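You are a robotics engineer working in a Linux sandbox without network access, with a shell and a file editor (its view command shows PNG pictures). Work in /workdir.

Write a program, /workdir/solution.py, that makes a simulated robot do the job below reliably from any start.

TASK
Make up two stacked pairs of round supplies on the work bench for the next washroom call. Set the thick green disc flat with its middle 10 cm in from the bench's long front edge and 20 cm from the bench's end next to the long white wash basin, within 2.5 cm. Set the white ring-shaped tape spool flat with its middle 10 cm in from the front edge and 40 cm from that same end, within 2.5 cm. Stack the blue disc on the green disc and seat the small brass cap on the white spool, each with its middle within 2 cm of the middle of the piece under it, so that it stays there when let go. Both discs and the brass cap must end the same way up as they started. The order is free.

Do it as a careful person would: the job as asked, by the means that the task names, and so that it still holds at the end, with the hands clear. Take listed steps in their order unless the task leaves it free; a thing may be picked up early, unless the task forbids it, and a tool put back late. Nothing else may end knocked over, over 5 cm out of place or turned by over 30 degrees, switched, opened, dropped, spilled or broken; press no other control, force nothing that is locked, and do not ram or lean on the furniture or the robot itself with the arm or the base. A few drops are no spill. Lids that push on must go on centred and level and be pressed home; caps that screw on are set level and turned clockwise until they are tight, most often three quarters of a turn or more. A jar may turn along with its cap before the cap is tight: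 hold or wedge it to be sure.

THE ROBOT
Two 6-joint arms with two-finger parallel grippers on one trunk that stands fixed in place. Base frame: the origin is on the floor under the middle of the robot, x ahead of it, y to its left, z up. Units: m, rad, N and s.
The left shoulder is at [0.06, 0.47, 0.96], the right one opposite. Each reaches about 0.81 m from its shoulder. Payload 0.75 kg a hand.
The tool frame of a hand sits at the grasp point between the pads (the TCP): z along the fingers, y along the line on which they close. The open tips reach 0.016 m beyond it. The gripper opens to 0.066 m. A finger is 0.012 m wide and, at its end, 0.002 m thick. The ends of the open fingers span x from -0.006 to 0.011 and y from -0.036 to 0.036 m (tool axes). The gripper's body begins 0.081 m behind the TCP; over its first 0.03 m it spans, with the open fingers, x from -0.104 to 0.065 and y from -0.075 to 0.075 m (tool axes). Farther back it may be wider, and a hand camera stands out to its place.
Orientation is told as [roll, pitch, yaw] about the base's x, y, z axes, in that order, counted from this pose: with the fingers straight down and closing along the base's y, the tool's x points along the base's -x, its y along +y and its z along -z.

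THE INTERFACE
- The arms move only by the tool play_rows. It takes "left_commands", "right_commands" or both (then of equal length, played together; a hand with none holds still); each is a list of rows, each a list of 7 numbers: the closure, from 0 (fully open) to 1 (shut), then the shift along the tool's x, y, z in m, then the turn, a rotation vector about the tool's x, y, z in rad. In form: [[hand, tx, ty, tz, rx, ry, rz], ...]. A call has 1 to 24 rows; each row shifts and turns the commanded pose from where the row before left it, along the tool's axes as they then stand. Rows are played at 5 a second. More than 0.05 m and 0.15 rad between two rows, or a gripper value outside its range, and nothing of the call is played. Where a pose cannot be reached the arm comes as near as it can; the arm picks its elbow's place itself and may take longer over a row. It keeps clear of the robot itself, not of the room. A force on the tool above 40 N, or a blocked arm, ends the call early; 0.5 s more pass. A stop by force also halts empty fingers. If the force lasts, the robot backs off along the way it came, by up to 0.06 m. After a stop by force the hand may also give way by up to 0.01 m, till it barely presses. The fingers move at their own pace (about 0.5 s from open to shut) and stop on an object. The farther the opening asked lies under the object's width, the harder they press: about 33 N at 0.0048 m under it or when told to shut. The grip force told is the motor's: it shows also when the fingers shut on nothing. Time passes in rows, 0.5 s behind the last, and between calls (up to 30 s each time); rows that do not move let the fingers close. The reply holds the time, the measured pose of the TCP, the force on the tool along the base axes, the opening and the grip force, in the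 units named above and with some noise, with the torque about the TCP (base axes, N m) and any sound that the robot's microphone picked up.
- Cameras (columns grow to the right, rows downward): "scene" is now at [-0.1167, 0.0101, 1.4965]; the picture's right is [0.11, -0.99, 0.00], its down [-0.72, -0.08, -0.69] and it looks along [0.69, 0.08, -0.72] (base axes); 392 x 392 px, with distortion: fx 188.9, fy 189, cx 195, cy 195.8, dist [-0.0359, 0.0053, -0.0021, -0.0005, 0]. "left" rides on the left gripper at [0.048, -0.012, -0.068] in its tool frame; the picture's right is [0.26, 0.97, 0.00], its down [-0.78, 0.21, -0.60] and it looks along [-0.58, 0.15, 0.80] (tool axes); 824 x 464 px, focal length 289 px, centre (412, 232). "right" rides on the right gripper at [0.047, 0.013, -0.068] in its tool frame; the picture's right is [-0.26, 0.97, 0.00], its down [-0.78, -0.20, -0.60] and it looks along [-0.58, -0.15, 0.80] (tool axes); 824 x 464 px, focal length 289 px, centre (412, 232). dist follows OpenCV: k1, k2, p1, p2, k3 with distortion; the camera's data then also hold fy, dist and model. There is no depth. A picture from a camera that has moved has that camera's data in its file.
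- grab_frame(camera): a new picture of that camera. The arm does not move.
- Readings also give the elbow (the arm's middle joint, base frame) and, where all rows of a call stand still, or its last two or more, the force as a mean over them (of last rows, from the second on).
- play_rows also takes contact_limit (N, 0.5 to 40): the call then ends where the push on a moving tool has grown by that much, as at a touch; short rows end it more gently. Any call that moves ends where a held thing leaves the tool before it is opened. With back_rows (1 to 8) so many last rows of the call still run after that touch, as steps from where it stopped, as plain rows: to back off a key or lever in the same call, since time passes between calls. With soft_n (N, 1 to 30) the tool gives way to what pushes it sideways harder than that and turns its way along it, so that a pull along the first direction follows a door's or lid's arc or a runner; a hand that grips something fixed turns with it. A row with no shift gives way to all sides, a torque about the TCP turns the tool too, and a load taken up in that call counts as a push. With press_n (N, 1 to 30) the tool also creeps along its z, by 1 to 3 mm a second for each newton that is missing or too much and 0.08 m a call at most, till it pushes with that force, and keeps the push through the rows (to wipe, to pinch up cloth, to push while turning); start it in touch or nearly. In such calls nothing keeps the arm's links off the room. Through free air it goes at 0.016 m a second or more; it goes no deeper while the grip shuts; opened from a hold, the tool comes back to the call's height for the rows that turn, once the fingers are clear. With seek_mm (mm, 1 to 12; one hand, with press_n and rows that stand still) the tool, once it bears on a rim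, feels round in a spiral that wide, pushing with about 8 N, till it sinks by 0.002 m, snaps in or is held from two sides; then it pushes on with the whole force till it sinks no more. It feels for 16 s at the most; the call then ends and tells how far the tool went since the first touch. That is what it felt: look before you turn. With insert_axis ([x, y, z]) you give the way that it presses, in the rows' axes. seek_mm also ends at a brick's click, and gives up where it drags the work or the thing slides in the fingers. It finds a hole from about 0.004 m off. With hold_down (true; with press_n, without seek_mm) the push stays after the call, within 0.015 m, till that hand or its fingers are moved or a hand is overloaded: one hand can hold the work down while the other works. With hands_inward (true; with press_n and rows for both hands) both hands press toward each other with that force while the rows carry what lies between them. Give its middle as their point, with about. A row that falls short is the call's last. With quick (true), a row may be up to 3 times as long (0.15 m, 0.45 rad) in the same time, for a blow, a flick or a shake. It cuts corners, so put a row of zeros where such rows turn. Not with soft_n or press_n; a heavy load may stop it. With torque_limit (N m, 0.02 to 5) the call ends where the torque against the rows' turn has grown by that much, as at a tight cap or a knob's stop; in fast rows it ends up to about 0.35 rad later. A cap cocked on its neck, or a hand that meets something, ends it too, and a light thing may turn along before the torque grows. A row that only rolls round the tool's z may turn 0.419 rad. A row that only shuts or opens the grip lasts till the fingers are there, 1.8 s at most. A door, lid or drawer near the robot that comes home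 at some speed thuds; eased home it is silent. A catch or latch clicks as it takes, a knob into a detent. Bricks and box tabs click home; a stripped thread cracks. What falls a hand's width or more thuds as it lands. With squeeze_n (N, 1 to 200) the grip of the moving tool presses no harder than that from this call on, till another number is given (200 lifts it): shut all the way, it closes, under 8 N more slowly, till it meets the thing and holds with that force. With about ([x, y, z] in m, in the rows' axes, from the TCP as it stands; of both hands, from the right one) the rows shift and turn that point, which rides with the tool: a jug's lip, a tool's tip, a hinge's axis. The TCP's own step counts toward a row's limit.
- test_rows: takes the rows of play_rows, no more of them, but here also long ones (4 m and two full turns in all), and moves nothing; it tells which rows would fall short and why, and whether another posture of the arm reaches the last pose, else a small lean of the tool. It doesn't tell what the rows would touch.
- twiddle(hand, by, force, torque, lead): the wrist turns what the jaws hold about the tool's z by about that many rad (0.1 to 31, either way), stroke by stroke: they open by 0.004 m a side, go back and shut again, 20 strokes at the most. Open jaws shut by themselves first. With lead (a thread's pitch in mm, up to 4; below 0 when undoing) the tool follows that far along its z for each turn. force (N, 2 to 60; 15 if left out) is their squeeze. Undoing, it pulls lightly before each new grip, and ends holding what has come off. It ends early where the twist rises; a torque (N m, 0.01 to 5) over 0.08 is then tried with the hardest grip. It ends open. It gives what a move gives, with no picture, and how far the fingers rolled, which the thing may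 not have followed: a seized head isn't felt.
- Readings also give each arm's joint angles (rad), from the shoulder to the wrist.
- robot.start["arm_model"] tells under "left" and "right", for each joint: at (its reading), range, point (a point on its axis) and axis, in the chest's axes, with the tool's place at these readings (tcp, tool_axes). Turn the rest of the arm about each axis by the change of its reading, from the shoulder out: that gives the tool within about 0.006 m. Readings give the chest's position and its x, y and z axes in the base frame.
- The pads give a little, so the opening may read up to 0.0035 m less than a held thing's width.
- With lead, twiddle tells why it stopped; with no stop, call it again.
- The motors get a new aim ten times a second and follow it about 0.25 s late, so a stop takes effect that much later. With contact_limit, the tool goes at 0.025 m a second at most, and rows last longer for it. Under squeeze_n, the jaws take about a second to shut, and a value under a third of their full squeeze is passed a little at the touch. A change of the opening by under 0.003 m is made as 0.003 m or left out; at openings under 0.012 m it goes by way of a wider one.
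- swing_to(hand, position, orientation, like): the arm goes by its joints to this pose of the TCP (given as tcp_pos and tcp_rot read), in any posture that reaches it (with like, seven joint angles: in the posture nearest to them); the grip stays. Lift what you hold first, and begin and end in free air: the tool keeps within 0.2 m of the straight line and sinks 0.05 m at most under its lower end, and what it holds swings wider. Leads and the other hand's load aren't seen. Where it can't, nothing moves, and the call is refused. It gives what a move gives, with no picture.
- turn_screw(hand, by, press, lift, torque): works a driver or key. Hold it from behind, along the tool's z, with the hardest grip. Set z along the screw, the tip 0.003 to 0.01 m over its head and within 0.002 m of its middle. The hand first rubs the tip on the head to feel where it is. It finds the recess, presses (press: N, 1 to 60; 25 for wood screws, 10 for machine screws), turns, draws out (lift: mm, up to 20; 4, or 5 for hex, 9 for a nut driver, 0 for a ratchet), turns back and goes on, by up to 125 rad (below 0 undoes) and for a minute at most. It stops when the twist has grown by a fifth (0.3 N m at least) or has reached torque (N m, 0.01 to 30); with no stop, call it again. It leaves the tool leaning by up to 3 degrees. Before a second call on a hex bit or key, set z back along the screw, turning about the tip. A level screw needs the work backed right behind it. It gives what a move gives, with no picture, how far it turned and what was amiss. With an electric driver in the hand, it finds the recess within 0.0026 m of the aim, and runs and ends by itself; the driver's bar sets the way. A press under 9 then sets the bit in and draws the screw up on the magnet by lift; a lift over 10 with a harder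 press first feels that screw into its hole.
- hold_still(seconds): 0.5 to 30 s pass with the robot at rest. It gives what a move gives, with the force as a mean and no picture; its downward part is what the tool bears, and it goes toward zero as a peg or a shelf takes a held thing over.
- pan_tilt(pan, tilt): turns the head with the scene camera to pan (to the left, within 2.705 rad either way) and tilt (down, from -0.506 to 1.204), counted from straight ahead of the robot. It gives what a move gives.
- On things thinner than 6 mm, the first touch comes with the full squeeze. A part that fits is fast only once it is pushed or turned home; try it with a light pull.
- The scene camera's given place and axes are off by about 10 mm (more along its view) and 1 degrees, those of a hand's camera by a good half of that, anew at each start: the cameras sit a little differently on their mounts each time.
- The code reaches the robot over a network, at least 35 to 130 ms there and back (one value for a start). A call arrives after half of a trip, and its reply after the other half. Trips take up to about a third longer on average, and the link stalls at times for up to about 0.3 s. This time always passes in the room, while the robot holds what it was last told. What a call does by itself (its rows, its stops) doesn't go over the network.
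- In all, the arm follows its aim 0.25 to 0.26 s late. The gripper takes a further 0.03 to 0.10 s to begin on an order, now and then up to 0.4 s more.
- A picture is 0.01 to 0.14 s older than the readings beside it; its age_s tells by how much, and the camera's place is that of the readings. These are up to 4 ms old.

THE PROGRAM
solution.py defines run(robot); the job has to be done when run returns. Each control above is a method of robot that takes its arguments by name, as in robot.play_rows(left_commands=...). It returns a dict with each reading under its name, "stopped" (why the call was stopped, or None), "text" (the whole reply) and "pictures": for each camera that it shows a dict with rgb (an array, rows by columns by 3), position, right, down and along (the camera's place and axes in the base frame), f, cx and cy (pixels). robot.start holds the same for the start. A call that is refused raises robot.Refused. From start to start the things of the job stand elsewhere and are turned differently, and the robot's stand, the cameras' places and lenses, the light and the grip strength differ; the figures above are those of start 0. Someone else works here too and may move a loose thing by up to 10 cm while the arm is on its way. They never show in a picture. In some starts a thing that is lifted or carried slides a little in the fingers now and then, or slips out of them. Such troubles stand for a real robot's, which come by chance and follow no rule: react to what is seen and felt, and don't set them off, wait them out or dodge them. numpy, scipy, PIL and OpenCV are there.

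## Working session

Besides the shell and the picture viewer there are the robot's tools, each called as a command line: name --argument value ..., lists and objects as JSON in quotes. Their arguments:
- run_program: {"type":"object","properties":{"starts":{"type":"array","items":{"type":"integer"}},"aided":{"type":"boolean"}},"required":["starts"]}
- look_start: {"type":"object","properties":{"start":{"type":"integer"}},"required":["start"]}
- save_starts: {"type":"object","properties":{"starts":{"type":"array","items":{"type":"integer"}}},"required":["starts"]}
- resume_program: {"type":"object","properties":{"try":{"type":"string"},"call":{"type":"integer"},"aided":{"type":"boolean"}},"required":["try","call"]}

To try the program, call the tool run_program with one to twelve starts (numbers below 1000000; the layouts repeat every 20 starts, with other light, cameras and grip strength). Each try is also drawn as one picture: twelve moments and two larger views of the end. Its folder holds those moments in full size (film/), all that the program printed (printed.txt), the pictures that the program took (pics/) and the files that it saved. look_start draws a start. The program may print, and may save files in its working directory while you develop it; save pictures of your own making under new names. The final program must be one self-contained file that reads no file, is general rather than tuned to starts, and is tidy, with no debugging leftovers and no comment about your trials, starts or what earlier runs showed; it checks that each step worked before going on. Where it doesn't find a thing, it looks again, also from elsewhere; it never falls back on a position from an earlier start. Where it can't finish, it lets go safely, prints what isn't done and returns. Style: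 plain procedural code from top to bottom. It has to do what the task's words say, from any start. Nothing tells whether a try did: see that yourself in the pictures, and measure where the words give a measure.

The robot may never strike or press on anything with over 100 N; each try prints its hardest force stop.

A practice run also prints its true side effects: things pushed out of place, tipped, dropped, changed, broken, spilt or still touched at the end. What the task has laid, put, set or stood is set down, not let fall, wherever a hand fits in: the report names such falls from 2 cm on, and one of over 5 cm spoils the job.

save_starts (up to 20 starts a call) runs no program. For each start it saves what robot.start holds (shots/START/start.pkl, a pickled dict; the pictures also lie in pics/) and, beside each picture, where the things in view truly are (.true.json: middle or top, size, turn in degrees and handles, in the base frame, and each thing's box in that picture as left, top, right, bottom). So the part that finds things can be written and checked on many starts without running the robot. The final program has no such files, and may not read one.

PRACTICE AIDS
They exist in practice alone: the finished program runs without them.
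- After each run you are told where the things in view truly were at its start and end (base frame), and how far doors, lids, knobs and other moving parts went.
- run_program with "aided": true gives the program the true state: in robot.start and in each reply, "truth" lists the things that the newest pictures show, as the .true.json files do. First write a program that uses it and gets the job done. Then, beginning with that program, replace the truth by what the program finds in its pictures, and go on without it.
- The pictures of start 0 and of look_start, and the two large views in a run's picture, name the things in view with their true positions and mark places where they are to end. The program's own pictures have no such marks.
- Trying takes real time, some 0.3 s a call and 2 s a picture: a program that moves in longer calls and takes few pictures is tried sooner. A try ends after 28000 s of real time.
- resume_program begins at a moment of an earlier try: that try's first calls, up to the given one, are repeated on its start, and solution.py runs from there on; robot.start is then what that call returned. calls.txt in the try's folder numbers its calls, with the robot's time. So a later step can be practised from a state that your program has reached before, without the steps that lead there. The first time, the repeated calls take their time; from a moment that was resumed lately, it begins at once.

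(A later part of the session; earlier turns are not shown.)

```bash
cd /workdir; cat dev/p_see.py
```

```text
# ---------------------------------------------------------------- pictures

def camera_rays(picture, pixels):
    """Unit rays through these pixels, in the camera's axes."""
    matrix = np.array([[picture["f"], 0, picture["cx"]], [0, picture.get("fy", picture["f"]), picture["cy"]], [0, 0, 1]])
    flat = cv2.undistortPoints(np.array(pixels, float).reshape(-1, 1, 2), matrix,
                               np.array(picture.get("dist", np.zeros(5)), float)).reshape(-1, 2)
    rays = np.c_[flat, np.ones(len(flat))]
    return rays / np.linalg.norm(rays, axis=1)[:, None]


def square_to_room(picture, guess, doubt, hidden=None):
    """The camera's axes, near the guess, in which the picture's straight lines run along the room's three axes."""
    grey = cv2.cvtColor(picture["rgb"], cv2.COLOR_RGB2GRAY)
    lines = cv2.createLineSegmentDetector().detect((255 * (grey / 255) ** 0.7).astype(np.uint8))[0]
    if lines is None:
        return guess
    lines = lines.reshape(-1, 4)
    length = np.hypot(*(lines[:, 2:] - lines[:, :2]).T)
    keep = length > picture["f"] / 16
    if hidden is not None:
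        keep &= sample(hidden, (lines[:, :2] + lines[:, 2:]) / 2) < 0.5
    if keep.sum() < 6:
        return guess
    ends = camera_rays(picture, lines[keep, :2]), camera_rays(picture, lines[keep, 2:])
    normals, middles = np.cross(*ends), ends[0] + ends[1]
    normals /= np.linalg.norm(normals, axis=1)[:, None]
    middles /= np.linalg.norm(middles, axis=1)[:, None]
    noise = 0.003 + 0.35 / np.minimum(length[keep], 200)
    axes, each = guess, np.arange(len(noise))
    for slack in np.r_[1.5 * doubt * 0.7 ** np.arange(10), 0, 0, 0]:
        across = np.sqrt(1 - np.minimum((middles @ axes.T) ** 2, 0.98))
        errors = normals @ axes.T / across
        nearest = np.abs(errors).argmin(axis=1)
        errors = errors[each, nearest]
        slopes = np.cross(normals @ axes.T, np.eye(3)[nearest]) / across[each, nearest][:, None]
        weights = 1 / noise ** 2 / (1 + (errors / (1.5 * noise + slack)) ** 2) ** 2
        axes = turn(-np.linalg.solve((slopes.T * weights) @ slopes + np.eye(3) / doubt ** 2,
                                     slopes.T @ (weights * errors) + turn_vector(axes @ guess.T) / doubt ** 2)) @ axes
    return axes


def blurred(image):
    return cv2.GaussianBlur(image.astype(np.float32), (0, 0), 0.7)


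def sample(image, pixels):
    return ndimage.map_coordinates(image, [pixels[..., 1], pixels[..., 0]], order=1, mode="nearest")


def project(view, points):
    seen = (points - view.position) @ view.axes
    return seen[..., :2] / np.maximum(seen[..., 2:], 0.005) * view.focal + view.centre


def likeness_maps(rgb):
    """For each piece, how much each pixel looks like it, once the colour cast is taken out."""
    image = blurred(rgb)
    few = image[::4, ::4].reshape(-1, 3)
    few = few[few.mean(axis=1) >= np.median(few.mean(axis=1))]
    cast = np.median(few / (few.mean(axis=1)[:, None] + 1), axis=0)
    red, green, blue = cv2.split(image / (cast / cast.mean()))
    return {"green": (green - np.maximum(red, blue)) / (green + 12),
            "blue": (blue - np.maximum(red, green)) / (blue + 12),
            "cap": 0.7 * np.minimum(1.5 * (green - blue), red - blue) / (np.maximum(red, green) + 12),
            "spool": np.minimum(np.minimum(red, green), blue) / (np.median(few) + 60)}


def nearest_edges(image, pixels, normals, span):
    """How far out along each normal the image falls most steeply, and by how much it falls there."""
    steps = np.arange(-span - 1.5, span + 1.51, 0.5)
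    profiles = sample(image, pixels[:, None] + steps[None, :, None] * normals[:, None])
    falls = profiles[:, :-4] - profiles[:, 4:]
    steps = steps[2:-2]
    best = (falls * (1 - 0.5 * (steps / (span + 1)) ** 2))[:, 1:-1].argmax(axis=1) + 1
    before, peak, after = (falls[np.arange(len(best)), best + k] for k in (-1, 0, 1))
    fine = np.clip(0.5 * (before - after) / np.minimum(before - 2 * peak + after, -1e-6), -1, 1)
    return steps[best] + 0.5 * fine, peak


def border_points(view, corners, spacing):
    """Points along the closed line through the corners, with their outward normals in the picture."""
    pixels = project(view, corners)
    sides = np.roll(pixels, -1, axis=0) - pixels
    lengths = np.linalg.norm(sides, axis=1) + 1e-9
    walked = np.r_[0, np.cumsum(lengths)]
    count = int(np.clip(walked[-1] / spacing, 16, 120))
    stops = (np.arange(count) + 0.5) * walked[-1] / count
    side = np.searchsorted(walked, stops) - 1
    share = ((stops - walked[side]) / lengths[side])[:, None]
    points = corners[side] * (1 - share) + np.roll(corners, -1, axis=0)[side] * share
    normals = (sides[:, ::-1] * [1, -1] / lengths[:, None])[side]
    outward = np.sign(np.sum(normals * (project(view, points) - pixels.mean(axis=0))))
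    return points, normals * outward


# ---------------------------------------------------------------- the fingers in the picture

def finger_outline(side, opening, back):
    """The corners of a finger's outline as its camera sees it, from the tip to so far back (tool axes)."""
    inner = opening / 2
    return np.array([[-0.0052 - 0.33 * back, side * (inner + 0.08 * back), TIP - back],
                     [-0.0052, side * inner, TIP], [0.0052, side * inner, TIP],
                     [0.0052, side * (inner + 0.0008), TIP],
                     [0.0052 + 0.23 * back, side * (inner + 0.0008 + 0.32 * back), TIP - back]])


def tool_view(picture, eye, mount):
    return SimpleNamespace(position=eye, axes=mount, focal=picture["f"],
                           centre=np.array([picture["cx"], picture["cy"]]))


def finger_mask(arm, picture, opening):
    """The pixels that the fingers hide, with a margin."""
    mask = np.zeros(picture["rgb"].shape[:2], np.uint8)
    view = tool_view(picture, arm.eye, arm.mount)
    for side in (-1, 1):
        corners = project(view, finger_outline(side, opening, 0.03))
        for end, root in ((0, 1), (4, 3)):
            way = corners[end] - corners[root]
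            corners[end] = corners[root] + 1500 * way / np.linalg.norm(way)
        cv2.fillPoly(mask, [np.round(corners).astype(np.int32)], 1)
    margin = 9 if arm.eye_match else 61
    return cv2.dilate(mask, np.ones((margin, margin), np.uint8)).astype(np.float32)


def find_eye(arm, picture, opening):
    """Learn how the camera truly sits on the hand from where it sees the fingertips, if they show clearly."""
    dark = -np.log(blurred(picture["rgb"].mean(axis=2)) + 60)
    view = tool_view(picture, arm.eye, arm.mount)
    grid = np.mgrid[-70:71:1.5, -70:71:1.5].reshape(2, -1).T
    fingers = []
    for side in (-1, 1):
        points, normals = border_points(view, finger_outline(side, opening, 0.02), 3)
        keep = points[:, 2] > TIP - 0.019
        points, normals = points[keep], normals[keep]
        pixels = project(view, points) + grid[:, None]
        contrast = sample(dark, pixels - 4 * normals) - sample(dark, pixels + 4 * normals)
        fingers.append((points, normals, pixels[np.minimum(contrast, 0.3).mean(axis=1).argmax()]))
    points, normals, targets = (np.vstack(part) for part in zip(*fingers))
    strength = np.ones(len(points))
    for span in (8, 6, 4, 3, 2, 2):
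        shift, spin, _ = fit_shift(view, points, normals, targets, strength, span / 3, TIP * UP, UP[None])
        view.position, view.axes = turn(-spin) @ (view.position - shift), turn(-spin) @ view.axes
        pixels = project(view, points)
        offsets, fall = nearest_edges(dark, pixels, normals, span)
        targets, strength = pixels + offsets[:, None] * normals, np.clip(fall / 0.15, 0, 1)
    match = np.mean((np.abs(offsets) < 1.2) & (fall > 0.04))
    if match > max(0.88, arm.eye_match) and np.linalg.norm(view.position - arm.given_eye) < 0.03:
        arm.eye, arm.mount, arm.eye_match = view.position, view.axes, match


def fit_shift(view, points, normals, targets, strength, slack, middle, spins):
    """The shift, and the turn about the spins through middle, that lay the points on the targets' edges."""
    ways = [*np.eye(3), *(np.cross(spin, points - middle) for spin in spins)]
    change = np.zeros(len(ways))
    for _ in range(4):
        moved = points + sum(amount * way for amount, way in zip(change, ways))
        pixels = project(view, moved)
        slopes = np.stack([np.sum((project(view, moved + 1e-5 * way) - pixels) * normals, axis=1) / 1e-5
                           for way in ways], axis=1)
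        errors = np.sum((targets - pixels) * normals, axis=1)
        weights = strength / (1 + (errors / (slack if change.any() else 4 * slack)) ** 2)
        stiffness = (slopes.T * weights) @ slopes + np.diag([1e3] * 3 + [3] * len(spins))
        change += np.linalg.solve(stiffness, slopes.T @ (weights * errors))
    return change[:3], change[3:] @ spins, stiffness


# ---------------------------------------------------------------- the pieces in the picture

def hulls(view, shape, place, axes):
    """For each convex part of a shape, the corners on its silhouette."""
    found = []
    for part in shape:
        corners = place + np.vstack([circle(*ring) for ring in part]) @ axes.T
        found.append(corners[cv2.convexHull(project(view, corners).astype(np.float32), returnPoints=False)[:, 0]])
    return found


def outline(view, name, shape, place, axes):
    """Points on the edges of a piece, with the normals that lead off it."""
    piece, parts = PIECES[name], hulls(view, shape, place, axes)
    edges = []
    for part in parts:
        points, normals = border_points(view, part, 3)
        for other in parts:
            if other is not part:
                polygon = project(view, other).astype(np.float32)
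                free = [cv2.pointPolygonTest(polygon, tuple(pixel), False) < 0 for pixel in project(view, points)]
                points, normals = points[free], normals[free]
        edges.append((points, normals))
    if piece.hole:
        points, normals = border_points(view, place + circle(piece.hole, piece.height) @ axes.T, 3)
        edges.append((points, -normals))
    return [np.vstack(part) for part in zip(*edges)]


def in_sight(view, pixels):
    size = np.array(view.hidden.shape[::-1])
    return (pixels > 3).all(axis=-1) & (pixels < size - 4).all(axis=-1) & (sample(view.hidden, pixels) < 0.5)


def fit_piece(view, name, shape, place, lean=None):
    """Lay a piece's outline on the picture's edges, upright or from a guessed lean. None if it does not lie on them."""
    piece, image = PIECES[name], view.maps[name]
    axes, spins = (np.eye(3), UP[None]) if lean is None else (turn(lean), np.eye(3))
    middle = place + UP * piece.height / 2
    for span in (12, 9, 7, 5, 3, 2, 1.5, 1.5):
        points, normals = outline(view, name, shape, middle - axes[:, 2] * piece.height / 2, axes)
        pixels = project(view, points)
        size = np.ptp(pixels, axis=0).max()
        shown = in_sight(view, pixels)
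        if shown.mean() < 0.3 or not 8 < size < 400 or (middle - view.position) @ view.axes[:, 2] < 0.03:
            return None
        points, normals, pixels = points[shown], normals[shown], pixels[shown]
        span *= np.clip(size / 60, 0.5, 2) if span > 2 else 1
        offsets, fall = nearest_edges(image, pixels, normals, span)
        if np.median(fall) < 0.03:
            return None
        offsets -= piece.bleed
        shift, spin, stiffness = fit_shift(view, points, normals, pixels + offsets[:, None] * normals,
                                           np.clip(fall / 0.1, 0, 1), max(0.6, span / 4), middle, spins)
        middle, axes = middle + shift, turn(np.clip(spin, -0.2, 0.2)) @ axes
    inside, outside = (sample(image, pixels + way * normals) for way in (-2, 3))
    on_edge = np.clip(fall / 0.05, 0, 1) / (1 + (offsets / (0.8 + size / 150)) ** 4)
    match = np.mean(on_edge * (inside > 0.8 * piece.cuts[0]))
    if match < 0.62 or np.median(inside - outside) < 0.15:
        return None
    place = middle - axes[:, 2] * piece.height / 2
    distance = np.linalg.norm(place - view.position)
    doubt = np.sqrt(np.linalg.eigvalsh(np.linalg.inv(stiffness)[:3, :3])[-1]) + 0.01 * distance
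    return SimpleNamespace(view=view, place=place, middle=middle, axes=axes, shape=shape, doubt=doubt,
                           distance=distance, score=match * shown.mean() ** (0.3 if size > 50 else 1))


def blob_places(view, name):
    """Where a piece would have to be to make each patch of its colour."""
    piece = PIECES[name]
    for cut in piece.cuts:
        patches = ((view.maps[name] > cut) & (view.hidden < 0.5)).astype(np.uint8)
        for contour in cv2.findContours(patches, cv2.RETR_LIST, cv2.CHAIN_APPROX_NONE)[0]:
            hull = cv2.convexHull(contour)
            moments = cv2.moments(hull)
            if moments["m00"] < 60 or cv2.contourArea(contour) < 0.6 * moments["m00"]:
                continue
            ray = camera_rays(view.picture, [moments["m10"] / moments["m00"], moments["m01"] / moments["m00"]])[0]
            solid_angle = (moments["m00"] + len(contour) / 2) * ray[2] ** 3 / view.focal ** 2
            ray = view.axes @ ray
            heights = [ring[1] for part in piece.shapes[0] for ring in part]
            face = np.pi * piece.width ** 2 / 4 * -ray[2] + piece.width * np.ptp(heights) * np.hypot(*ray[:2])
            if ray[2] < -0.15:
                yield view.position + ray * np.sqrt(face / solid_angle) - UP * (min(heights) + max(heights)) / 2


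def on_the_bench(job, view, place, slack):
    """Whether a piece might stand here, as far as the bench is known."""
    low, high = (0.7, 1.0) if view.level is None else (view.level, view.level + PIECES["green"].height)
    if job.corner is not None:
        along, inward = bench_axes(job) @ (place - job.corner)
        if min(along, inward) < -slack or inward > 0.3 + slack:
            return False
    return low - slack < place[2] < high + slack and 0.4 < place[0] < 0.85


def likely(job, view, name, place, slack):
    return np.linalg.norm(place - view.tcp) < 0.04 if name == view.held else on_the_bench(job, view, place, slack)


def first_guesses(job, view, name, expected):
    """Where to try a piece's outline: where it is expected and on the patches of its colour."""
    guesses = []
    for guess in [*expected, *blob_places(view, name)]:
        distance = np.linalg.norm(guess - view.position)
        fresh = all(np.linalg.norm(guess - old) > 0.03 * distance for old in guesses)
        if fresh and likely(job, view, name, guess, 0.01 + 0.15 * distance):
            guesses.append(guess)
    return guesses


def find_piece(job, view, name, expected):
    """The best fit for an upright piece, or None. Less is asked of a fit where the piece is expected."""
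    fits = []
    for guess, shape in product(first_guesses(job, view, name, expected), PIECES[name].shapes):
        fit = fit_piece(view, name, shape, guess)
        if fit:
            known = any(np.linalg.norm(fit.place - place) < 0.02 for place in expected)
            if (known or fit.score > 0.75) and likely(job, view, name, fit.place, 0.012 + 0.01 * known + 2 * fit.doubt):
                fits.append(fit)
    return max(fits, key=lambda fit: fit.score, default=None)


def find_tipped(job, views, name):
    """The best fits for a piece at any lean that agree with each other, one from each view at most."""
    leans = [np.zeros(3)] + [lean * heading(yaw) for lean in PIECES[name].leans for yaw in np.arange(8) * np.pi / 4]
    found = []
    for view in views:
        view.hidden = view.fingers
        guesses = [guess for guess in first_guesses(job, view, name, [job.last_seen[name]])
                   if flat_distance(guess, job.last_seen[name]) < 0.25]
        fits = [fit_piece(view, name, shape, guess, lean)
                for guess, shape, lean in product(guesses, PIECES[name].shapes, leans)]
        found.append(sorted(filter(None, fits), key=lambda fit: -fit.score))
    groups = []
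    for fit in sum(found, []):
        alike = [[other for other in fits if other.axes[:, 2] @ fit.axes[:, 2] > 0.94
                  and np.linalg.norm(other.middle - fit.middle) < 0.012] for fits in found]
        groups.append([fits[0] for fits in alike if fits])
    return max(groups, key=lambda group: sum(fit.score for fit in group), default=[])


def top_side(name, fit):
    """The way a disc's top faces, by whether the dark rim of its dimple shows. The longer, the surer."""
    piece, view, axis = PIECES[name], fit.view, fit.axes[:, 2]
    facing = axis @ (view.position - fit.middle) / fit.distance
    rings = [circle(share * piece.radius, np.sign(facing) * piece.height / 2) for share in np.arange(0.1, 0.66, 0.025)]
    pixels = project(view, fit.middle + np.array(rings) @ fit.axes.T)
    if not piece.dimpled or abs(facing) < 0.35 or not in_sight(view, pixels).all():
        return np.zeros(3)
    light = np.log(sample(blurred(view.picture["rgb"].max(axis=2)), pixels) + 10)
    grooves = (np.minimum(light[:-10], light[10:]) - light[5:-5]).max(axis=0)
    return (np.percentile(grooves, 80) - 0.04) * np.sign(facing) * axis


def follow_tipped(job, view, name, axis):
    """Correct the place of a tipped piece with a known axis by this view, if it shows there."""
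    place, half = job.places[name], UP * PIECES[name].height / 2
    lean = np.arccos(axis[2]) * heading(np.arctan2(axis[1], axis[0]) + np.pi / 2)
    fits = [fit_piece(view, name, shape, guess, lean)
            for guess in first_guesses(job, view, name, [place]) for shape in PIECES[name].shapes]
    fits = [fit for fit in fits if fit and np.linalg.norm(fit.middle - half - place) < 0.015]
    if fits:
        job.places[name] = max(fits, key=lambda fit: fit.score).middle - half


def shows_colour(view, name, place):
    """Whether what can be seen of a piece's top at this place has its colour."""
    piece = PIECES[name]
    pixels = project(view, place + circle(0.75 * piece.radius, piece.height))
    pixels = pixels[in_sight(view, pixels)]
    return len(pixels) > 0 and np.median(sample(view.maps[name], pixels)) > piece.cuts[0]


def settle(job, view, name, fit):
    """Move a fit along the line of sight toward the level that the piece rests on, as far as that is surer."""
    ray = (fit.place - view.position) / fit.distance
    on_bench = rest = fit.place + ray * (view.level - fit.place[2]) / ray[2]
    for other, place in job.places.items():
        on_top = on_bench + ray * PIECES[other].height / ray[2]
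        beside = flat_distance(place, on_bench) > PIECES[other].radius + PIECES[name].radius
        higher = fit.place[2] > view.level + PIECES[other].height / 2
        fits_on = PIECES[other].width > PIECES[name].width and flat_distance(place, on_top) < PIECES[other].radius
        if fits_on and (higher or not beside):
            rest = on_top
    share = fit.doubt ** 2 / (fit.doubt ** 2 + (0.004 / ray[2]) ** 2)
    fit.place = fit.place + share * (rest - fit.place)
    fit.doubt = fit.doubt * np.sqrt(1 - share) + 0.01 * fit.distance


def take_view(job, arm):
    """A new picture from a hand's camera, with the true pose of that camera and of the tool."""
    picture = job.robot.grab_frame(camera=arm.hand)["pictures"][arm.hand]
    axes = camera_axes(picture) @ arm.given_mount.T
    tcp = np.array(picture["position"]) - axes @ arm.given_eye
    if arm.eye_match < 0.98 and arm.closure == 0:
        find_eye(arm, picture, opening_of(job, arm))
    hidden = finger_mask(arm, picture, opening_of(job, arm))
    true_axes = square_to_room(picture, arm.twist @ axes @ arm.mount, arm.twist_doubt, hidden) @ arm.mount.T
    arm.twist, arm.twist_doubt = true_axes @ axes.T, 0.02
    view = tool_view(picture, tcp + true_axes @ arm.eye, true_axes @ arm.mount)
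    view.picture, view.maps, view.fingers, view.hidden = picture, likeness_maps(picture["rgb"]), hidden, hidden.copy()
    view.tcp, view.tool, view.held, view.level = tcp, true_axes, arm.held, arm.level
    return view


def look(job, arm):
    """Take a view and find the pieces in it. Their known places give way to sharper or clearly different ones."""
    view = take_view(job, arm)
    view.found = {}
    for name in sorted(PIECES, key=lambda name: name != arm.held):
        expected = [job.last_seen[name]] if name in job.last_seen else []
        fit = find_piece(job, view, name, [view.tcp + view.tool @ arm.held_at] if name == arm.held else expected)
        if fit:
            view.found[name] = fit
            for hull in hulls(view, fit.shape, fit.place, fit.axes):
                corners = np.round(project(view, hull)).astype(np.int32)
                cv2.fillPoly(view.hidden, [corners], 1)
                cv2.polylines(view.hidden, [corners], True, 1, 7)
    standing = {name: fit for name, fit in view.found.items() if name != arm.held}
    if arm.level is None:
        heights = [fit.place[2] for name, fit in standing.items() if name != "cap"]
        if not heights:
            return view
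        view.level = arm.level = float(np.median(heights))
    for name, fit in reversed(standing.items()):
        settle(job, view, name, fit)
        if (name not in job.places or fit.doubt < job.doubts[name] + 0.002
                or fit.doubt < 0.008 and flat_distance(fit.place, job.places[name]) > 0.004 + 2.5 * fit.doubt):
            job.places[name], job.last_seen[name], job.doubts[name] = fit.place, fit.place, fit.doubt
    return view


# ---------------------------------------------------------------- the bench in the picture

def bench_axes(job):
    """The ways along the bench's front edge, away from the basin, and inward from that edge."""
    return np.array([job.along, np.cross(job.along, UP)])


def find_edge(view, start, outward, stretch):
    """Sweep the stretch from a start on the bench's top outward. Lists where it first lies along an edge, if it does."""
    steps = np.arange(0, 0.45, 0.001)
    pixels = project(view, start + steps[:, None, None] * outward + np.linspace(0, 1, 60)[:, None] * stretch)
    image = np.log(cv2.GaussianBlur(view.picture["rgb"].astype(np.float32), (0, 0), 0.8) + 20)
    colours = np.stack([sample(channel, pixels) for channel in cv2.split(image)], axis=-1)
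    shown = in_sight(view, pixels)
    strengths = [np.percentile(np.abs(far - near)[both].max(axis=1), 40) if both.sum() >= 15 else 0.0
                 for near, far, both in zip(colours, colours[4:], shown[:-4] & shown[4:])]
    for index, strength in enumerate(strengths[:-4]):
        if strength > 0.12 and strength >= max(strengths[index:index + 4]):
            return [start + steps[index + 2] * outward + stretch / 2]
    return []


def agreeing(points, inward):
    """The most edge points that lie on one edge; of equally many, the innermost."""
    groups = [[other for other in points if abs((other - point) @ inward) < 0.015]
              for point in sorted(points, key=lambda point: -point @ inward)]
    return np.array(max(groups, key=len, default=[]))


def measure_bench(job, arm, view):
    """Set the goals by the bench's front edge and its end as seen so far. Tells whether two views agree on each."""
    if view.level is None or not job.places:
        return False
    xs, ys, _ = np.array(list(job.places.values())).T
    beside = np.clip(view.position[1], ys.min(), max(ys.min(), ys.max() - 0.15))
    job.front_points += find_edge(view, np.array([xs.min(), beside, view.level]), -AHEAD, 0.15 * LEFT)
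    fronts = agreeing(job.front_points, AHEAD)
    if not len(fronts):
        return False
    middle = fronts.mean(axis=0)
    if arm.hand == "right":
        job.end_points += find_edge(view, np.array([middle[0] + 0.012, ys.min(), view.level]), -LEFT, 0.1 * AHEAD)
    ends = agreeing(job.end_points, LEFT)
    if not len(ends):
        return False
    offsets = fronts - middle
    job.along = LEFT + AHEAD * (offsets[:, 0] @ offsets[:, 1]) / (offsets[:, 1] @ offsets[:, 1] + 0.02)
    job.along /= np.linalg.norm(job.along)
    job.corner = middle + job.along * (job.along @ (ends.mean(axis=0) - middle))
    job.goals = {lower: job.corner + [from_end, FROM_FRONT] @ bench_axes(job) for lower, _, from_end in STACKS}
    return min(len(fronts), len(ends)) >= 2
```

```bash
cd /workdir; cat dev/p_do.py
```

```text
# ---------------------------------------------------------------- planning

def grasp_pose(name, place, tilt, yaw):
    """The tool's pose with its fingertips low at both sides of a piece, a little past its middle."""
    axes = tool_axes(tilt, yaw)
    lean = np.sin(tilt) * (0.006 * heading(yaw) + 0.0052 * UP)
    camera_clear = 0.002 + 0.06 * np.sin(tilt) - 0.106 * np.cos(tilt)
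    return place + lean + UP * max(PIECES[name].tip_gap, camera_clear) - TIP * axes[:, 2], axes


def pinch_pose(name, place, tilt, yaw):
    """The tool's pose with its fingertips just past the middle of a tipped piece."""
    axes = tool_axes(tilt, yaw)
    return place + UP * PIECES[name].height / 2 - (TIP - 0.004) * axes[:, 2], axes


def raised(pose, up, back=0.0):
    """The pose lifted by up, and drawn back along the fingers by back."""
    return pose[0] + up * UP - back * pose[1][:, 2], pose[1]


def hover(pose):
    return raised(pose, 0.065 + 0.05 * pose[1][2, 2], 0.05)


def open_width(name):
    return min(FULL_OPENING, PIECES[name].width + 0.022)


def hand_points(opening):
    """Points on the outside of the fingers, and on the lowest parts of the hand and its camera (tool axes)."""
    fingers = [[across * (0.0052 + 0.33 * up), side * (opening / 2 + 0.001 + outer * 0.33 * up), TIP - up]
               for up in np.arange(0, 0.061, 0.006) for side in (-1, 1) for across in (-1, 1) for outer in (0, 1)]
    rail = [[0.03, y, z] for y in np.linspace(-0.08, 0.08, 9) for z in (-0.06, -0.08, -0.1)]
    camera = [[x, y, z] for x, z in ((0.048, -0.062), (0.057, -0.075), (0.066, -0.09), (0.068, -0.11))
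              for y in (-0.028, 0, 0.028)]
    back = [[-0.104, y, z] for y in (-0.04, 0, 0.04) for z in (-0.081, -0.11)]
    return np.array(fingers + rail + camera + back)


def bearing_of(arm, place):
    return np.arctan2(place[1] - arm.shoulder[1], place[0] - arm.shoulder[0])


def nearest_arm(job, place):
    return min(job.arms.values(), key=lambda arm: flat_distance(place, arm.shoulder))


def shoulder_distance(job, place):
    return flat_distance(place, nearest_arm(job, place).shoulder)


def grasp_cost(arm, name, pose, places, sliding=False):
    """How awkward a grasp is, by the arm's stretch, the wrist's bend and swerve and the room left to the other pieces."""
    swerve = np.arccos(np.clip(pose[1][:, 1] @ heading(bearing_of(arm, pose[0]) + np.pi / 2), -1, 1))
    poses = as_read(arm, pose), as_read(arm, hover(pose))
    stretch = max(np.linalg.norm(wrist_of(arm, each)) for each in poses) / arm.reach
    bend = min(wrist_bend(arm, each) for each in poses)
    short = flat_distance(poses[0][0], within_reach(arm, poses[0])[0])
    if swerve > 1.7 or bend < 0.12 or short > 0.006 + sliding * 0.4 * PIECES[name].radius:
        return np.inf
    hand = pose[0] + hand_points(open_width(name)) @ pose[1].T
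    gap = min((np.maximum(np.hypot(*(hand - spot)[:, :2].T) - PIECES[other].radius,
                          hand[:, 2] - spot[2] - PIECES[other].height).min() for other, spot in places.items()), default=1)
    if gap < 0.002:
        return np.inf
    return ((max(0, stretch - 0.92) / 0.03) ** 2 + (short / 0.002) ** 2 + (max(0, 0.014 - gap) / 0.004) ** 2
            + (swerve / 0.7) ** 2 + (max(0, 0.3 - bend) / 0.1) ** 2)


def neighbours(name, place, places):
    """The places of the other pieces, but for the one that this piece rests on."""
    return {other: spot for other, spot in places.items() if other != name and flat_distance(spot, place) > 0.02}


def best_yaw(arm, name, place, tilt, places, sliding=False):
    """The cost and yaw of the best grasp of an upright piece at this tilt."""
    others = neighbours(name, place, places)
    return min((grasp_cost(arm, name, grasp_pose(name, place, tilt, yaw), others, sliding), yaw)
               for yaw in bearing_of(arm, place) + np.radians(np.arange(-90, 91, 15)))


def plan_carry(job, name, origin, target, places, sliding=False):
    """The hand, tilt and yaws that take a piece best from origin to target, or None. A looser grip does to slide it."""
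    plans = []
    for arm in job.arms.values():
        if max(flat_distance(origin, arm.shoulder), flat_distance(target, arm.shoulder)) > 0.82:
            continue
        for tilt in np.radians([50, 55, 60, 63] if sliding else range(20, 56, 5)):
            cost_up, yaw_up = best_yaw(arm, name, origin, tilt, places, sliding)
            cost_down, yaw_down = best_yaw(arm, name, target, tilt, places, sliding)
            cost = cost_up + cost_down + 2 * ((tilt - 0.35) / 0.3) ** 2
            if cost < np.inf:
                plans.append(SimpleNamespace(
                    cost=cost, arm=arm, name=name, origin=origin, target=target, tilt=tilt, yaw_up=yaw_up,
                    yaw_down=yaw_down, sliding=sliding, support=None, final=False))
    return min(plans, key=lambda plan: plan.cost, default=None)


def at_goal(job, lower):
    """Whether a lower piece stands at its goal; once it is set there, the two hands' views may differ a little."""
    slack = 0.017 if lower in job.set_down else 0.008
    return lower in job.places and flat_distance(job.places[lower], job.goals[lower]) < slack


def stacked(job, lower, upper):
    return lower in job.places and upper in job.places and flat_distance(job.places[lower], job.places[upper]) < 0.013


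def finished(job, name):
    return name not in job.tipped and any(
        at_goal(job, lower) and (name == lower or name == upper and stacked(job, lower, upper))
        for lower, upper, _ in STACKS)


def destination(job, name):
    """Where a piece is to end, and on what."""
    for lower, upper, _ in STACKS:
        if name == upper:
            below = job.places[lower] if at_goal(job, lower) else job.goals[lower]
            return below + UP * PIECES[lower].height, lower
    return job.goals[name], None


def crowding(job, name, place, room):
    """The other pieces that would be nearer than room to this one at that place."""
    return [other for other, spot in job.places.items()
            if other != name and flat_distance(spot, place) < PIECES[name].radius + PIECES[other].radius + room]


def lying_on(job, name):
    return [other for other in crowding(job, name, job.places[name], -0.006) if PIECES[other].width < PIECES[name].width]


def far_pieces(job):
    """The pieces that only a flat hand reaches, each with the stretch of bench that the hand needs before it."""
    backs = np.linspace(0.04, 0.18, 8)[:, None]
    return {name: place - backs * heading(bearing_of(nearest_arm(job, place), place))
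            for name, place in job.places.items() if 0.715 < shoulder_distance(job, place) < 0.805}


def free_spots(job, name, origin):
    """Places on the bench where a piece is in nobody's way, the handiest first."""
    target = destination(job, name)[0]
    needed = [point for other, stretch in far_pieces(job).items() if other != name for point in stretch]
    spots = [job.corner + [along, inward] @ bench_axes(job)
             for along in np.arange(0.08, 0.8, 0.02) for inward in np.arange(0.045, 0.15, 0.02)]
    spots = [spot for spot in spots if not crowding(job, name, spot, 0.035) and flat_distance(spot, origin) > 0.025
             and all(flat_distance(spot, point) > 0.085 for point in [*job.goals.values(), *needed])
             and abs(spot[1]) < 0.43 and shoulder_distance(job, spot) < 0.69]
    return sorted(spots, key=lambda spot: flat_distance(spot, origin) + 0.5 * flat_distance(spot, target)
                  + 2 * max(0, shoulder_distance(job, spot) - 0.65))


def plan_aside(job, name):
    """A plan to set a piece aside, at a spot from where it can go on to its end with ease."""
    origin, (target, support) = job.places[name], destination(job, name)
    later = {**job.places, **job.goals} if support else job.places
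    plans = []
    for spot in free_spots(job, name, origin)[:30]:
        plan = plan_carry(job, name, origin, spot, job.places)
        onward = plan and plan_carry(job, name, spot, target, later)
        if onward:
            plans.append((plan.cost + onward.cost + 20 * flat_distance(origin, spot), len(plans), plan))
        if len(plans) == 8:
            break
    return min(plans)[2] if plans else None


def plan_home(job, name):
    """A plan to bring a piece to its end, if all is ready there."""
    target, support = destination(job, name)
    if (support and not at_goal(job, support)) or set(crowding(job, name, target, 0.02)) - {support}:
        return None
    plan = plan_carry(job, name, job.places[name], target, job.places)
    if plan is None or plan.cost > 8 + 10 * job.asides[name]:
        return None
    plan.support, plan.final = support, True
    return plan


def plan_nearer(job, name):
    """A plan to slide a piece that is too far for a good grip a little toward the shoulder."""
    origin = job.places[name]
    target = origin - 0.035 * heading(bearing_of(nearest_arm(job, origin), origin))
    if shoulder_distance(job, origin) < 0.755 or crowding(job, name, target, 0.01):
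        return None
    return plan_carry(job, name, origin, target, job.places, sliding=True)


def next_plan(job):
    """What to move next. Far pieces come first, and what keeps a flat hand from them makes way."""
    lowers, uppers, _ = zip(*STACKS)
    movable = [name for name in lowers + uppers
               if name in job.places and name not in job.tipped and not lying_on(job, name)]
    loose = [name for name in movable if not finished(job, name)]
    far = {name: stretch for name, stretch in far_pieces(job).items() if name in loose}
    hindering = {other for name, stretch in far.items() for point in stretch for other in crowding(job, name, point, 0.025)}
    in_the_way = {other for name in lowers if name in job.places and not finished(job, name)
                  for other in lying_on(job, name) + crowding(job, name, job.goals[name], 0.02)}
    ready = [name for name in loose if name in lowers or at_goal(job, destination(job, name)[1])]
    for planner, names in ((plan_home, far), (plan_aside, far), (plan_nearer, far),
                           (plan_aside, [name for name in movable if name in hindering and job.asides[name] < 2]),
                           (plan_home, loose),
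                           (plan_aside, [name for name in loose if name in in_the_way] + ready + loose)):
        for name in names:
            plan = planner(job, name)
            if plan:
                return plan
    return None


def turns_left(arm, name, spot, axis):
    """About how many more turns a piece needs once it is let go with this axis. They are widest near the shoulder."""
    if axis[2] > 0.77:
        return 4 * (1 - axis[2])
    far = max(0, flat_distance(spot, arm.shoulder) - 0.49) / 0.1
    if axis[2] < -PIECES[name].steady:
        return 3 + far
    lengthwise = (axis @ heading(bearing_of(arm, spot))) ** 2
    return 1.2 + far + 0.5 * lengthwise + 0.6 * min(1, axis[2] / PIECES[name].steady) ** 2


def plan_righting(job, arm, name, axis):
    """The grasp and the release that leave a tipped piece upright, or else lying handier for that; or None."""
    piece, place, tilts = PIECES[name], job.places[name], np.radians(np.arange(-35, 56, 10))
    others = neighbours(name, place, job.places)
    grasps, releases = [], []
    for tilt, skew in product(tilts, np.radians(np.arange(0, 360, 15))):
        pose = pinch_pose(name, place, tilt, np.arctan2(axis[1], axis[0]) + skew)
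        endwise = (pose[1][:, 1] @ axis) ** 2
        cost = grasp_cost(arm, name, pose, others) + 30 * endwise * (1 - endwise) * piece.width / piece.height
        if cost < np.inf:
            grasps.append((cost, pose))
    spots = [np.r_[spot[:2], arm.level] for spot in free_spots(job, name, place)]
    spots = spots[:18:3] + sorted(spots, key=lambda spot: flat_distance(spot, arm.shoulder))[:4]
    for spot, tilt, swerve in product(spots, tilts, np.linspace(-1.5, 1.5, 7)):
        pose = pinch_pose(name, spot, tilt, bearing_of(arm, spot) + swerve)
        cost = grasp_cost(arm, name, pose, others) + 5 * flat_distance(spot, place)
        if cost < np.inf:
            releases.append((cost, pose, spot))
    plans, before = [], turns_left(arm, name, place, axis)
    for (cost_up, grasp), (cost_down, release, spot) in product(grasps, releases):
        turned = release[1] @ grasp[1].T @ axis
        higher = piece.radius * np.hypot(*turned[:2]) + piece.height / 2 * (abs(turned[2]) - 1)
        after = turns_left(arm, name, spot, turned)
        plans.append(SimpleNamespace(cost=cost_up + cost_down + 10 * after + 30 * (after > before - 0.3),
                                     grasp=grasp, release=raised(release, higher), spot=spot))
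    return min(plans, key=lambda plan: plan.cost, default=None)


# ---------------------------------------------------------------- the steps

def overview_pose(hand, position, tilt):
    """A pose that has the front edge of the bench run across the hand's picture."""
    return np.array(position), tool_axes(tilt, -0.26 if hand == "left" else 0.26)


def rest_pose(hand):
    return overview_pose(hand, (0.36, 0.38 if hand == "left" else -0.38, 1.12), 0.35)


def rest(job, arm):
    if not arm.resting:
        move(job, arm, rest_pose(arm.hand), tolerance=0.03)
        arm.resting = True


def make_room(job, arm):
    for other in job.arms.values():
        if other is not arm:
            rest(job, other)


def unwind(job, arm):
    """Lift an empty hand clear and swing it to rest, which untwists its wrist and tells what pose is commanded."""
    pose = read_pose(job.reading, arm.hand)
    if pose[0][2] < 1.0:
        move_once(job, arm, raised(pose, 1.0 - pose[0][2], 0.03), 0.015, trim=False, in_free_air=False)
    position, axes = rest_pose(arm.hand)
    angles = Rotation.from_matrix(axes @ FINGERS_DOWN).as_euler("xyz")
    try:
        job.reading = job.robot.swing_to(hand=arm.hand, position=position.tolist(), orientation=angles.tolist(),
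                                         like=PLAIN_POSTURE)
        arm.aim = read_pose(job.reading, arm.hand) if job.reading["stopped"] else (position, axes)
    except job.robot.Refused:
        rest(job, arm)
    set_opening(job, arm, FULL_OPENING)
    arm.resting = True


def survey(job):
    """Find all pieces anew, and the bench if it isn't measured yet, from as many viewpoints as it takes."""
    job.places, job.overviews, job.front_points, job.end_points = {}, [], [], []
    for count, (hand, position, tilt) in enumerate(VIEWPOINTS, 1):
        arm = job.arms[hand]
        make_room(job, arm)
        move(job, arm, overview_pose(hand, position, tilt), tolerance=0.03)
        view = look(job, arm)
        job.overviews.append(view)
        sure = job.measured or (measure_bench(job, arm, view) and all(each.eye_match for each in job.arms.values()))
        if count >= 2 and sure and len(job.places) == len(PIECES):
            break
    if job.corner is None:
        raise Trouble("the bench's corner is not to be seen")
    job.measured = True


def sighting(view, name):
    if name not in view.found:
        raise Trouble(f"the {PIECES[name].label} is not where it was")
    return view.found[name].place


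def grip(job, arm, name, held_at, least_width):
    set_opening(job, arm, 0)
    arm.least_opening = least_width - 0.008
    if not arm.least_opening < opening_of(job, arm) < PIECES[name].width + 0.011:
        raise Trouble(f"the fingers missed the {PIECES[name].label}")
    arm.held, arm.held_at = name, held_at * [1, 0, 1]
    job.set_down.discard(name)
    del job.places[name]


def pick_up(job, plan):
    """Grip a piece. False if it turns out to stand elsewhere, so that the plan has to be made again."""
    arm, name = plan.arm, plan.name
    make_room(job, arm)
    pose = grasp_pose(name, plan.origin, plan.tilt, plan.yaw_up)
    move(job, arm, hover(pose))
    set_opening(job, arm, open_width(name))
    for up, back, step in ((0.014, 0, 0.025) if plan.sliding else (0.012, 0.018, 0.01), (0, 0, 0.01)):
        place = job.places[name] = sighting(look(job, arm), name)
        seen = grasp_pose(name, place, plan.tilt, plan.yaw_up)
        if (flat_distance(place, plan.origin) > 0.012
                or grasp_cost(arm, name, seen, neighbours(name, place, job.places), plan.sliding) == np.inf):
            move(job, arm, hover(pose))
            return False
        move(job, arm, raised(seen, up, back), tolerance=0.003, step=step)
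    for _ in range(3):
        view = look(job, arm)
        place = sighting(view, name)
        pose = grasp_pose(name, place, plan.tilt, plan.yaw_up)
        nearest = within_reach(arm, as_read(arm, pose))[0]
        if np.linalg.norm(nearest - view.tcp) < 0.0035:
            break
        if flat_distance(nearest, view.tcp) > 0.012:
            raise Trouble(f"the {PIECES[name].label} is not between the fingers")
        move(job, arm, pose, tolerance=0.002, step=0.01)
    arm.level = place[2] - sum(PIECES[other].height for other in job.places if name in lying_on(job, other))
    grip(job, arm, name, view.tool.T @ (place - view.tcp), PIECES[name].width)
    return True


def holding_pose(arm, place, tilt, yaw):
    """The tool's pose that brings the held piece to this place."""
    axes = tool_axes(tilt, yaw)
    return place - axes @ arm.held_at, axes


def carry_height(job, arm, origin, target):
    """How high the held piece has to go: low, but over all that stands along its way."""
    way = np.linspace(origin, target, 30)
    near = {other for point in way for other in crowding(job, arm.held, point, 0.03)}
    tops = [job.places[other][2] + PIECES[other].height + 0.012 for other in near]
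    return max([arm.level + 0.02] + tops)


def carry(job, plan):
    """Lift the held piece a little, and bring it over its target."""
    arm = plan.arm
    origin = tcp_of(job, arm) + tool_axes(plan.tilt, plan.yaw_up) @ arm.held_at
    height = origin[2] + 0.004 if plan.sliding else carry_height(job, arm, origin, plan.target)
    lifted = raised(holding_pose(arm, origin, plan.tilt, plan.yaw_up), 0.75 * (height - origin[2]), 0.3 * (height - origin[2]))
    move(job, arm, lifted, tolerance=0.005, step=0.01)
    move(job, arm, holding_pose(arm, np.r_[plan.target[:2], height], plan.tilt, plan.yaw_down), tolerance=0.006, step=0.015)


def aim_held(job, plan):
    """See how the held piece sits in the hand now, and where exactly it is to go."""
    arm = plan.arm
    view = look(job, arm)
    if arm.held in view.found:
        arm.held_at = view.tool.T @ (view.found[arm.held].place - view.tcp)
    if plan.support:
        if not shows_colour(view, plan.support, job.places[plan.support]):
            sighting(view, plan.support)
        top = job.places[plan.support] + UP * PIECES[plan.support].height
        if flat_distance(top, plan.target) > 0.015:
            raise Trouble(f"the {PIECES[plan.support].label} has been moved")
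        plan.target = top
    else:
        plan.target = np.r_[plan.target[:2], arm.level]
    if set(crowding(job, arm.held, plan.target, 0.005)) - {plan.support}:
        raise Trouble(f"the place for the {PIECES[arm.held].label} is taken")
    return plan.target - view.tcp - view.tool @ arm.held_at


def centre_held(job, plan):
    """Bring the held piece just over its target. Tells the way that is left."""
    for _ in range(3):
        pose = holding_pose(plan.arm, plan.target + 0.006 * UP, plan.tilt, plan.yaw_down)
        move(job, plan.arm, pose, tolerance=0.002, step=0.01)
        way = aim_held(job, plan)
        if np.hypot(*way[:2]) < (0.003 if plan.support else 0.005):
            break
    return way


def touch_down(job, arm, way):
    """Take the held piece down along the way that is left, and on till it bears. Tells how much too high it stays."""
    lowest = tcp_of(job, arm)[2] + way[2]
    for push in [np.r_[way[:2], min(0.0, way[2]) - 0.004]] + [-0.005 * UP] * 3:
        position, axes = read_pose(job.reading, arm.hand)
        move_once(job, arm, (position + push, axes), 0.005, trim=False, in_free_air=False)
        if tcp_of(job, arm)[2] > position[2] + push[2] + 0.003:
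            break
    relax(job, arm)
    return tcp_of(job, arm)[2] - lowest


def let_go(job, arm, gingerly=False):
    """Open the fingers and draw the hand back up. Gingerly, they first rise a little, so as not to drag the piece."""
    name, arm.held = arm.held, None
    if gingerly:
        set_opening(job, arm, opening_of(job, arm) + 0.005)
        position, axes = read_pose(job.reading, arm.hand)
        move_once(job, arm, (position + 0.006 * UP, axes), 0.005, trim=False, in_free_air=False)
    set_opening(job, arm, open_width(name))
    position, axes = read_pose(job.reading, arm.hand)
    pose = position, arm.twist @ axes
    move(job, arm, raised(pose, 0.02, 0.01), step=0.01)
    move(job, arm, hover(pose), step=0.015)
    set_opening(job, arm, FULL_OPENING)


def put_down(job, plan):
    """Set the held piece down on its target and see that it stays there. Over a hole it has to sit well centred."""
    arm, name = plan.arm, plan.name
    over_hole = plan.support and PIECES[plan.support].hole
    aim_held(job, plan)
    for _ in range(3):
        bears = touch_down(job, arm, centre_held(job, plan) - SKID * heading(plan.yaw_down)) < 0.007
        if bears and (not over_hole or np.hypot(*aim_held(job, plan)[:2]) < 0.003):
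            break
    if not bears:
        raise Trouble(f"the {PIECES[name].label} does not come down on its place")
    job.last_seen[name] = plan.target
    let_go(job, arm, gingerly=over_hole)
    if flat_distance(sighting(look(job, arm), name), plan.target) < 0.008 and plan.final:
        job.set_down.add(name)


def carry_aside(job, arm):
    """Bring the held piece to a free spot and set it down there."""
    axes = arm.twist @ read_pose(job.reading, arm.hand)[1]
    tilt, yaw = np.arccos(-axes[2, 2]), np.arctan2(axes[1, 2], axes[0, 2])
    for spot in free_spots(job, arm.held, tcp_of(job, arm) + axes @ arm.held_at):
        cost, yaw_down = best_yaw(arm, arm.held, spot, tilt, job.places)
        if cost < 6:
            plan = SimpleNamespace(arm=arm, name=arm.held, target=spot, tilt=tilt, yaw_up=yaw, yaw_down=yaw_down,
                                   sliding=False, support=None, final=False)
            carry(job, plan)
            put_down(job, plan)
            return


def free_hands(job):
    """Set down what a hand still holds, on a free spot if it can get there, and bring the open hands to rest."""
    for arm in job.arms.values():
        if arm.held:
            try:
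                carry_aside(job, arm)
            except Trouble as trouble:
                print(f"Note: {trouble}.")
        if arm.held:
            touch_down(job, arm, (arm.level + 0.02 - tcp_of(job, arm)[2]) * UP)
            job.last_seen[arm.held], arm.held = np.r_[tcp_of(job, arm)[:2], arm.level], None
        if not arm.resting:
            set_opening(job, arm, max(opening_of(job, arm) + 0.022, 0.042))
            unwind(job, arm)


def examine(job, arm, name):
    """Look at a piece from three sides. Its axis, or None if it is not to be made out where it was last seen."""
    place, half = job.last_seen[name], UP * PIECES[name].height / 2
    job.places.pop(name, None)
    make_room(job, arm)
    views = []
    for tilt, swerve in ((0.7, 0.6), (0.7, -0.6), (0.5, 0)):
        move(job, arm, hover(grasp_pose(name, place, tilt, bearing_of(arm, place) + swerve)))
        views.append(look(job, arm))
    fits = [view.found[name] for view in views if name in view.found and view.found[name].score > 0.8]
    if len(fits) < len(views):
        fits = find_tipped(job, views, name)
        glimpses = fits or find_tipped(job, job.overviews, name)
        if glimpses:
            job.last_seen[name] = np.mean([fit.middle for fit in glimpses], axis=0) - half
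        if len(fits) < 2:
            return None
        job.places[name], job.doubts[name] = job.last_seen[name], 0.004
    axis = sum(fit.axes[:, 2] for fit in fits)
    axis /= np.linalg.norm(axis)
    if sum(top_side(name, fit) for fit in fits) @ axis < 0:
        axis = -axis
    job.tipped = job.tipped | {name} if axis[2] < 0.988 else job.tipped - {name}
    return axis


def turn_over(job, arm, name, axis, plan):
    """Pinch a tipped piece, turn it with the hand and set it down on a free spot."""
    place, (position, axes) = job.places[name], plan.grasp
    move(job, arm, hover(plan.grasp))
    set_opening(job, arm, open_width(name))
    for up, back in ((0.012, 0.018), (0, 0)):
        follow_tipped(job, take_view(job, arm), name, axis)
        grasp = position + job.places[name] - place, axes
        move(job, arm, raised(grasp, up, back), tolerance=0.0025, step=0.01)
    grip(job, arm, name, axes.T @ (place - position), PIECES[name].height)
    height = carry_height(job, arm, place, plan.spot) + 0.003
    move(job, arm, raised(grasp, max(0.01, height - place[2])), tolerance=0.005, step=0.01)
    halfway = np.r_[(place + plan.spot)[:2] / 2, height + 0.01]
    move(job, arm, pinch_pose(name, halfway, 0.45, bearing_of(arm, halfway)), step=0.015)
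    move(job, arm, raised(plan.release, height - arm.level), tolerance=0.005, step=0.015)
    move(job, arm, raised(plan.release, 0.008), tolerance=0.003, step=0.01)
    if touch_down(job, arm, -0.008 * UP) > 0.015:
        raise Trouble(f"the {PIECES[name].label} does not come down on the bench")
    job.last_seen[name] = plan.spot
    let_go(job, arm)


def set_upright(job, name):
    """See whether a piece has tipped, and turn it back if so, in as many goes as it takes."""
    job.handled = name
    for _ in range(8):
        place = job.last_seen[name]
        arm = nearest_arm(job, place)
        axis = examine(job, arm, name)
        plan = None
        if axis is not None:
            if name not in job.tipped:
                return
            print(f"Note: the {PIECES[name].label} has tipped.")
            plan = plan_righting(job, arm, name, axis)
        if plan:
            turn_over(job, arm, name, axis, plan)
        elif flat_distance(place, job.last_seen[name]) < 0.02:
            return


def carry_all(job):
    """Carry piece after piece as long as there is a plan. Tells how many plans were taken up."""
    job.asides = dict.fromkeys(PIECES, 0)
    for count in range(20):
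        plan = next_plan(job)
        if plan is None:
            break
        job.handled = plan.name
        if pick_up(job, plan):
            carry(job, plan)
            put_down(job, plan)
            job.asides[plan.name] += not plan.final
    return count


def inspect(job, lower, upper):
    """Look at a stack afresh from close by."""
    del job.places[lower]
    job.handled = upper
    examine(job, nearest_arm(job, job.last_seen[upper]), upper)
    if upper in job.tipped or not stacked(job, lower, upper):
        raise Trouble(f"the {PIECES[upper].label} is not to be seen on the {PIECES[lower].label}")


def left_over(job):
    return [piece.label for name, piece in PIECES.items() if not (job.goals and finished(job, name))]


def work(job):
    """Do the job, and start again from a survey when a step fails, till all is in place or nothing more can be done."""
    for _ in range(12):
        try:
            free_hands(job)
            survey(job)
            for name in PIECES:
                if name in job.last_seen and (name == job.handled or name in job.tipped or name not in job.places):
                    set_upright(job, name)
            carried = carry_all(job)
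            if left_over(job) and not carried:
                return
            if not left_over(job):
                for lower, upper, _ in STACKS:
                    inspect(job, lower, upper)
            if not left_over(job):
                return
        except (Trouble, job.robot.Refused) as trouble:
            print(f"Note: {trouble}.")


def run(robot):
    job = SimpleNamespace(
        robot=robot, reading=robot.start, arms={hand: describe_arm(robot.start, hand) for hand in HANDS},
        places={}, doubts={}, last_seen={}, overviews=[], front_points=[], end_points=[], corner=None, along=None,
        measured=False, goals={}, asides={}, set_down=set(), tipped=set(), handled=None)
    try:
        work(job)
        free_hands(job)
    except (Trouble, robot.Refused) as trouble:
        print(f"Stopped: {trouble}.")
    print(f"Not in place: {', '.join(left_over(job))}." if left_over(job) else "Both stacks are in place.")
```

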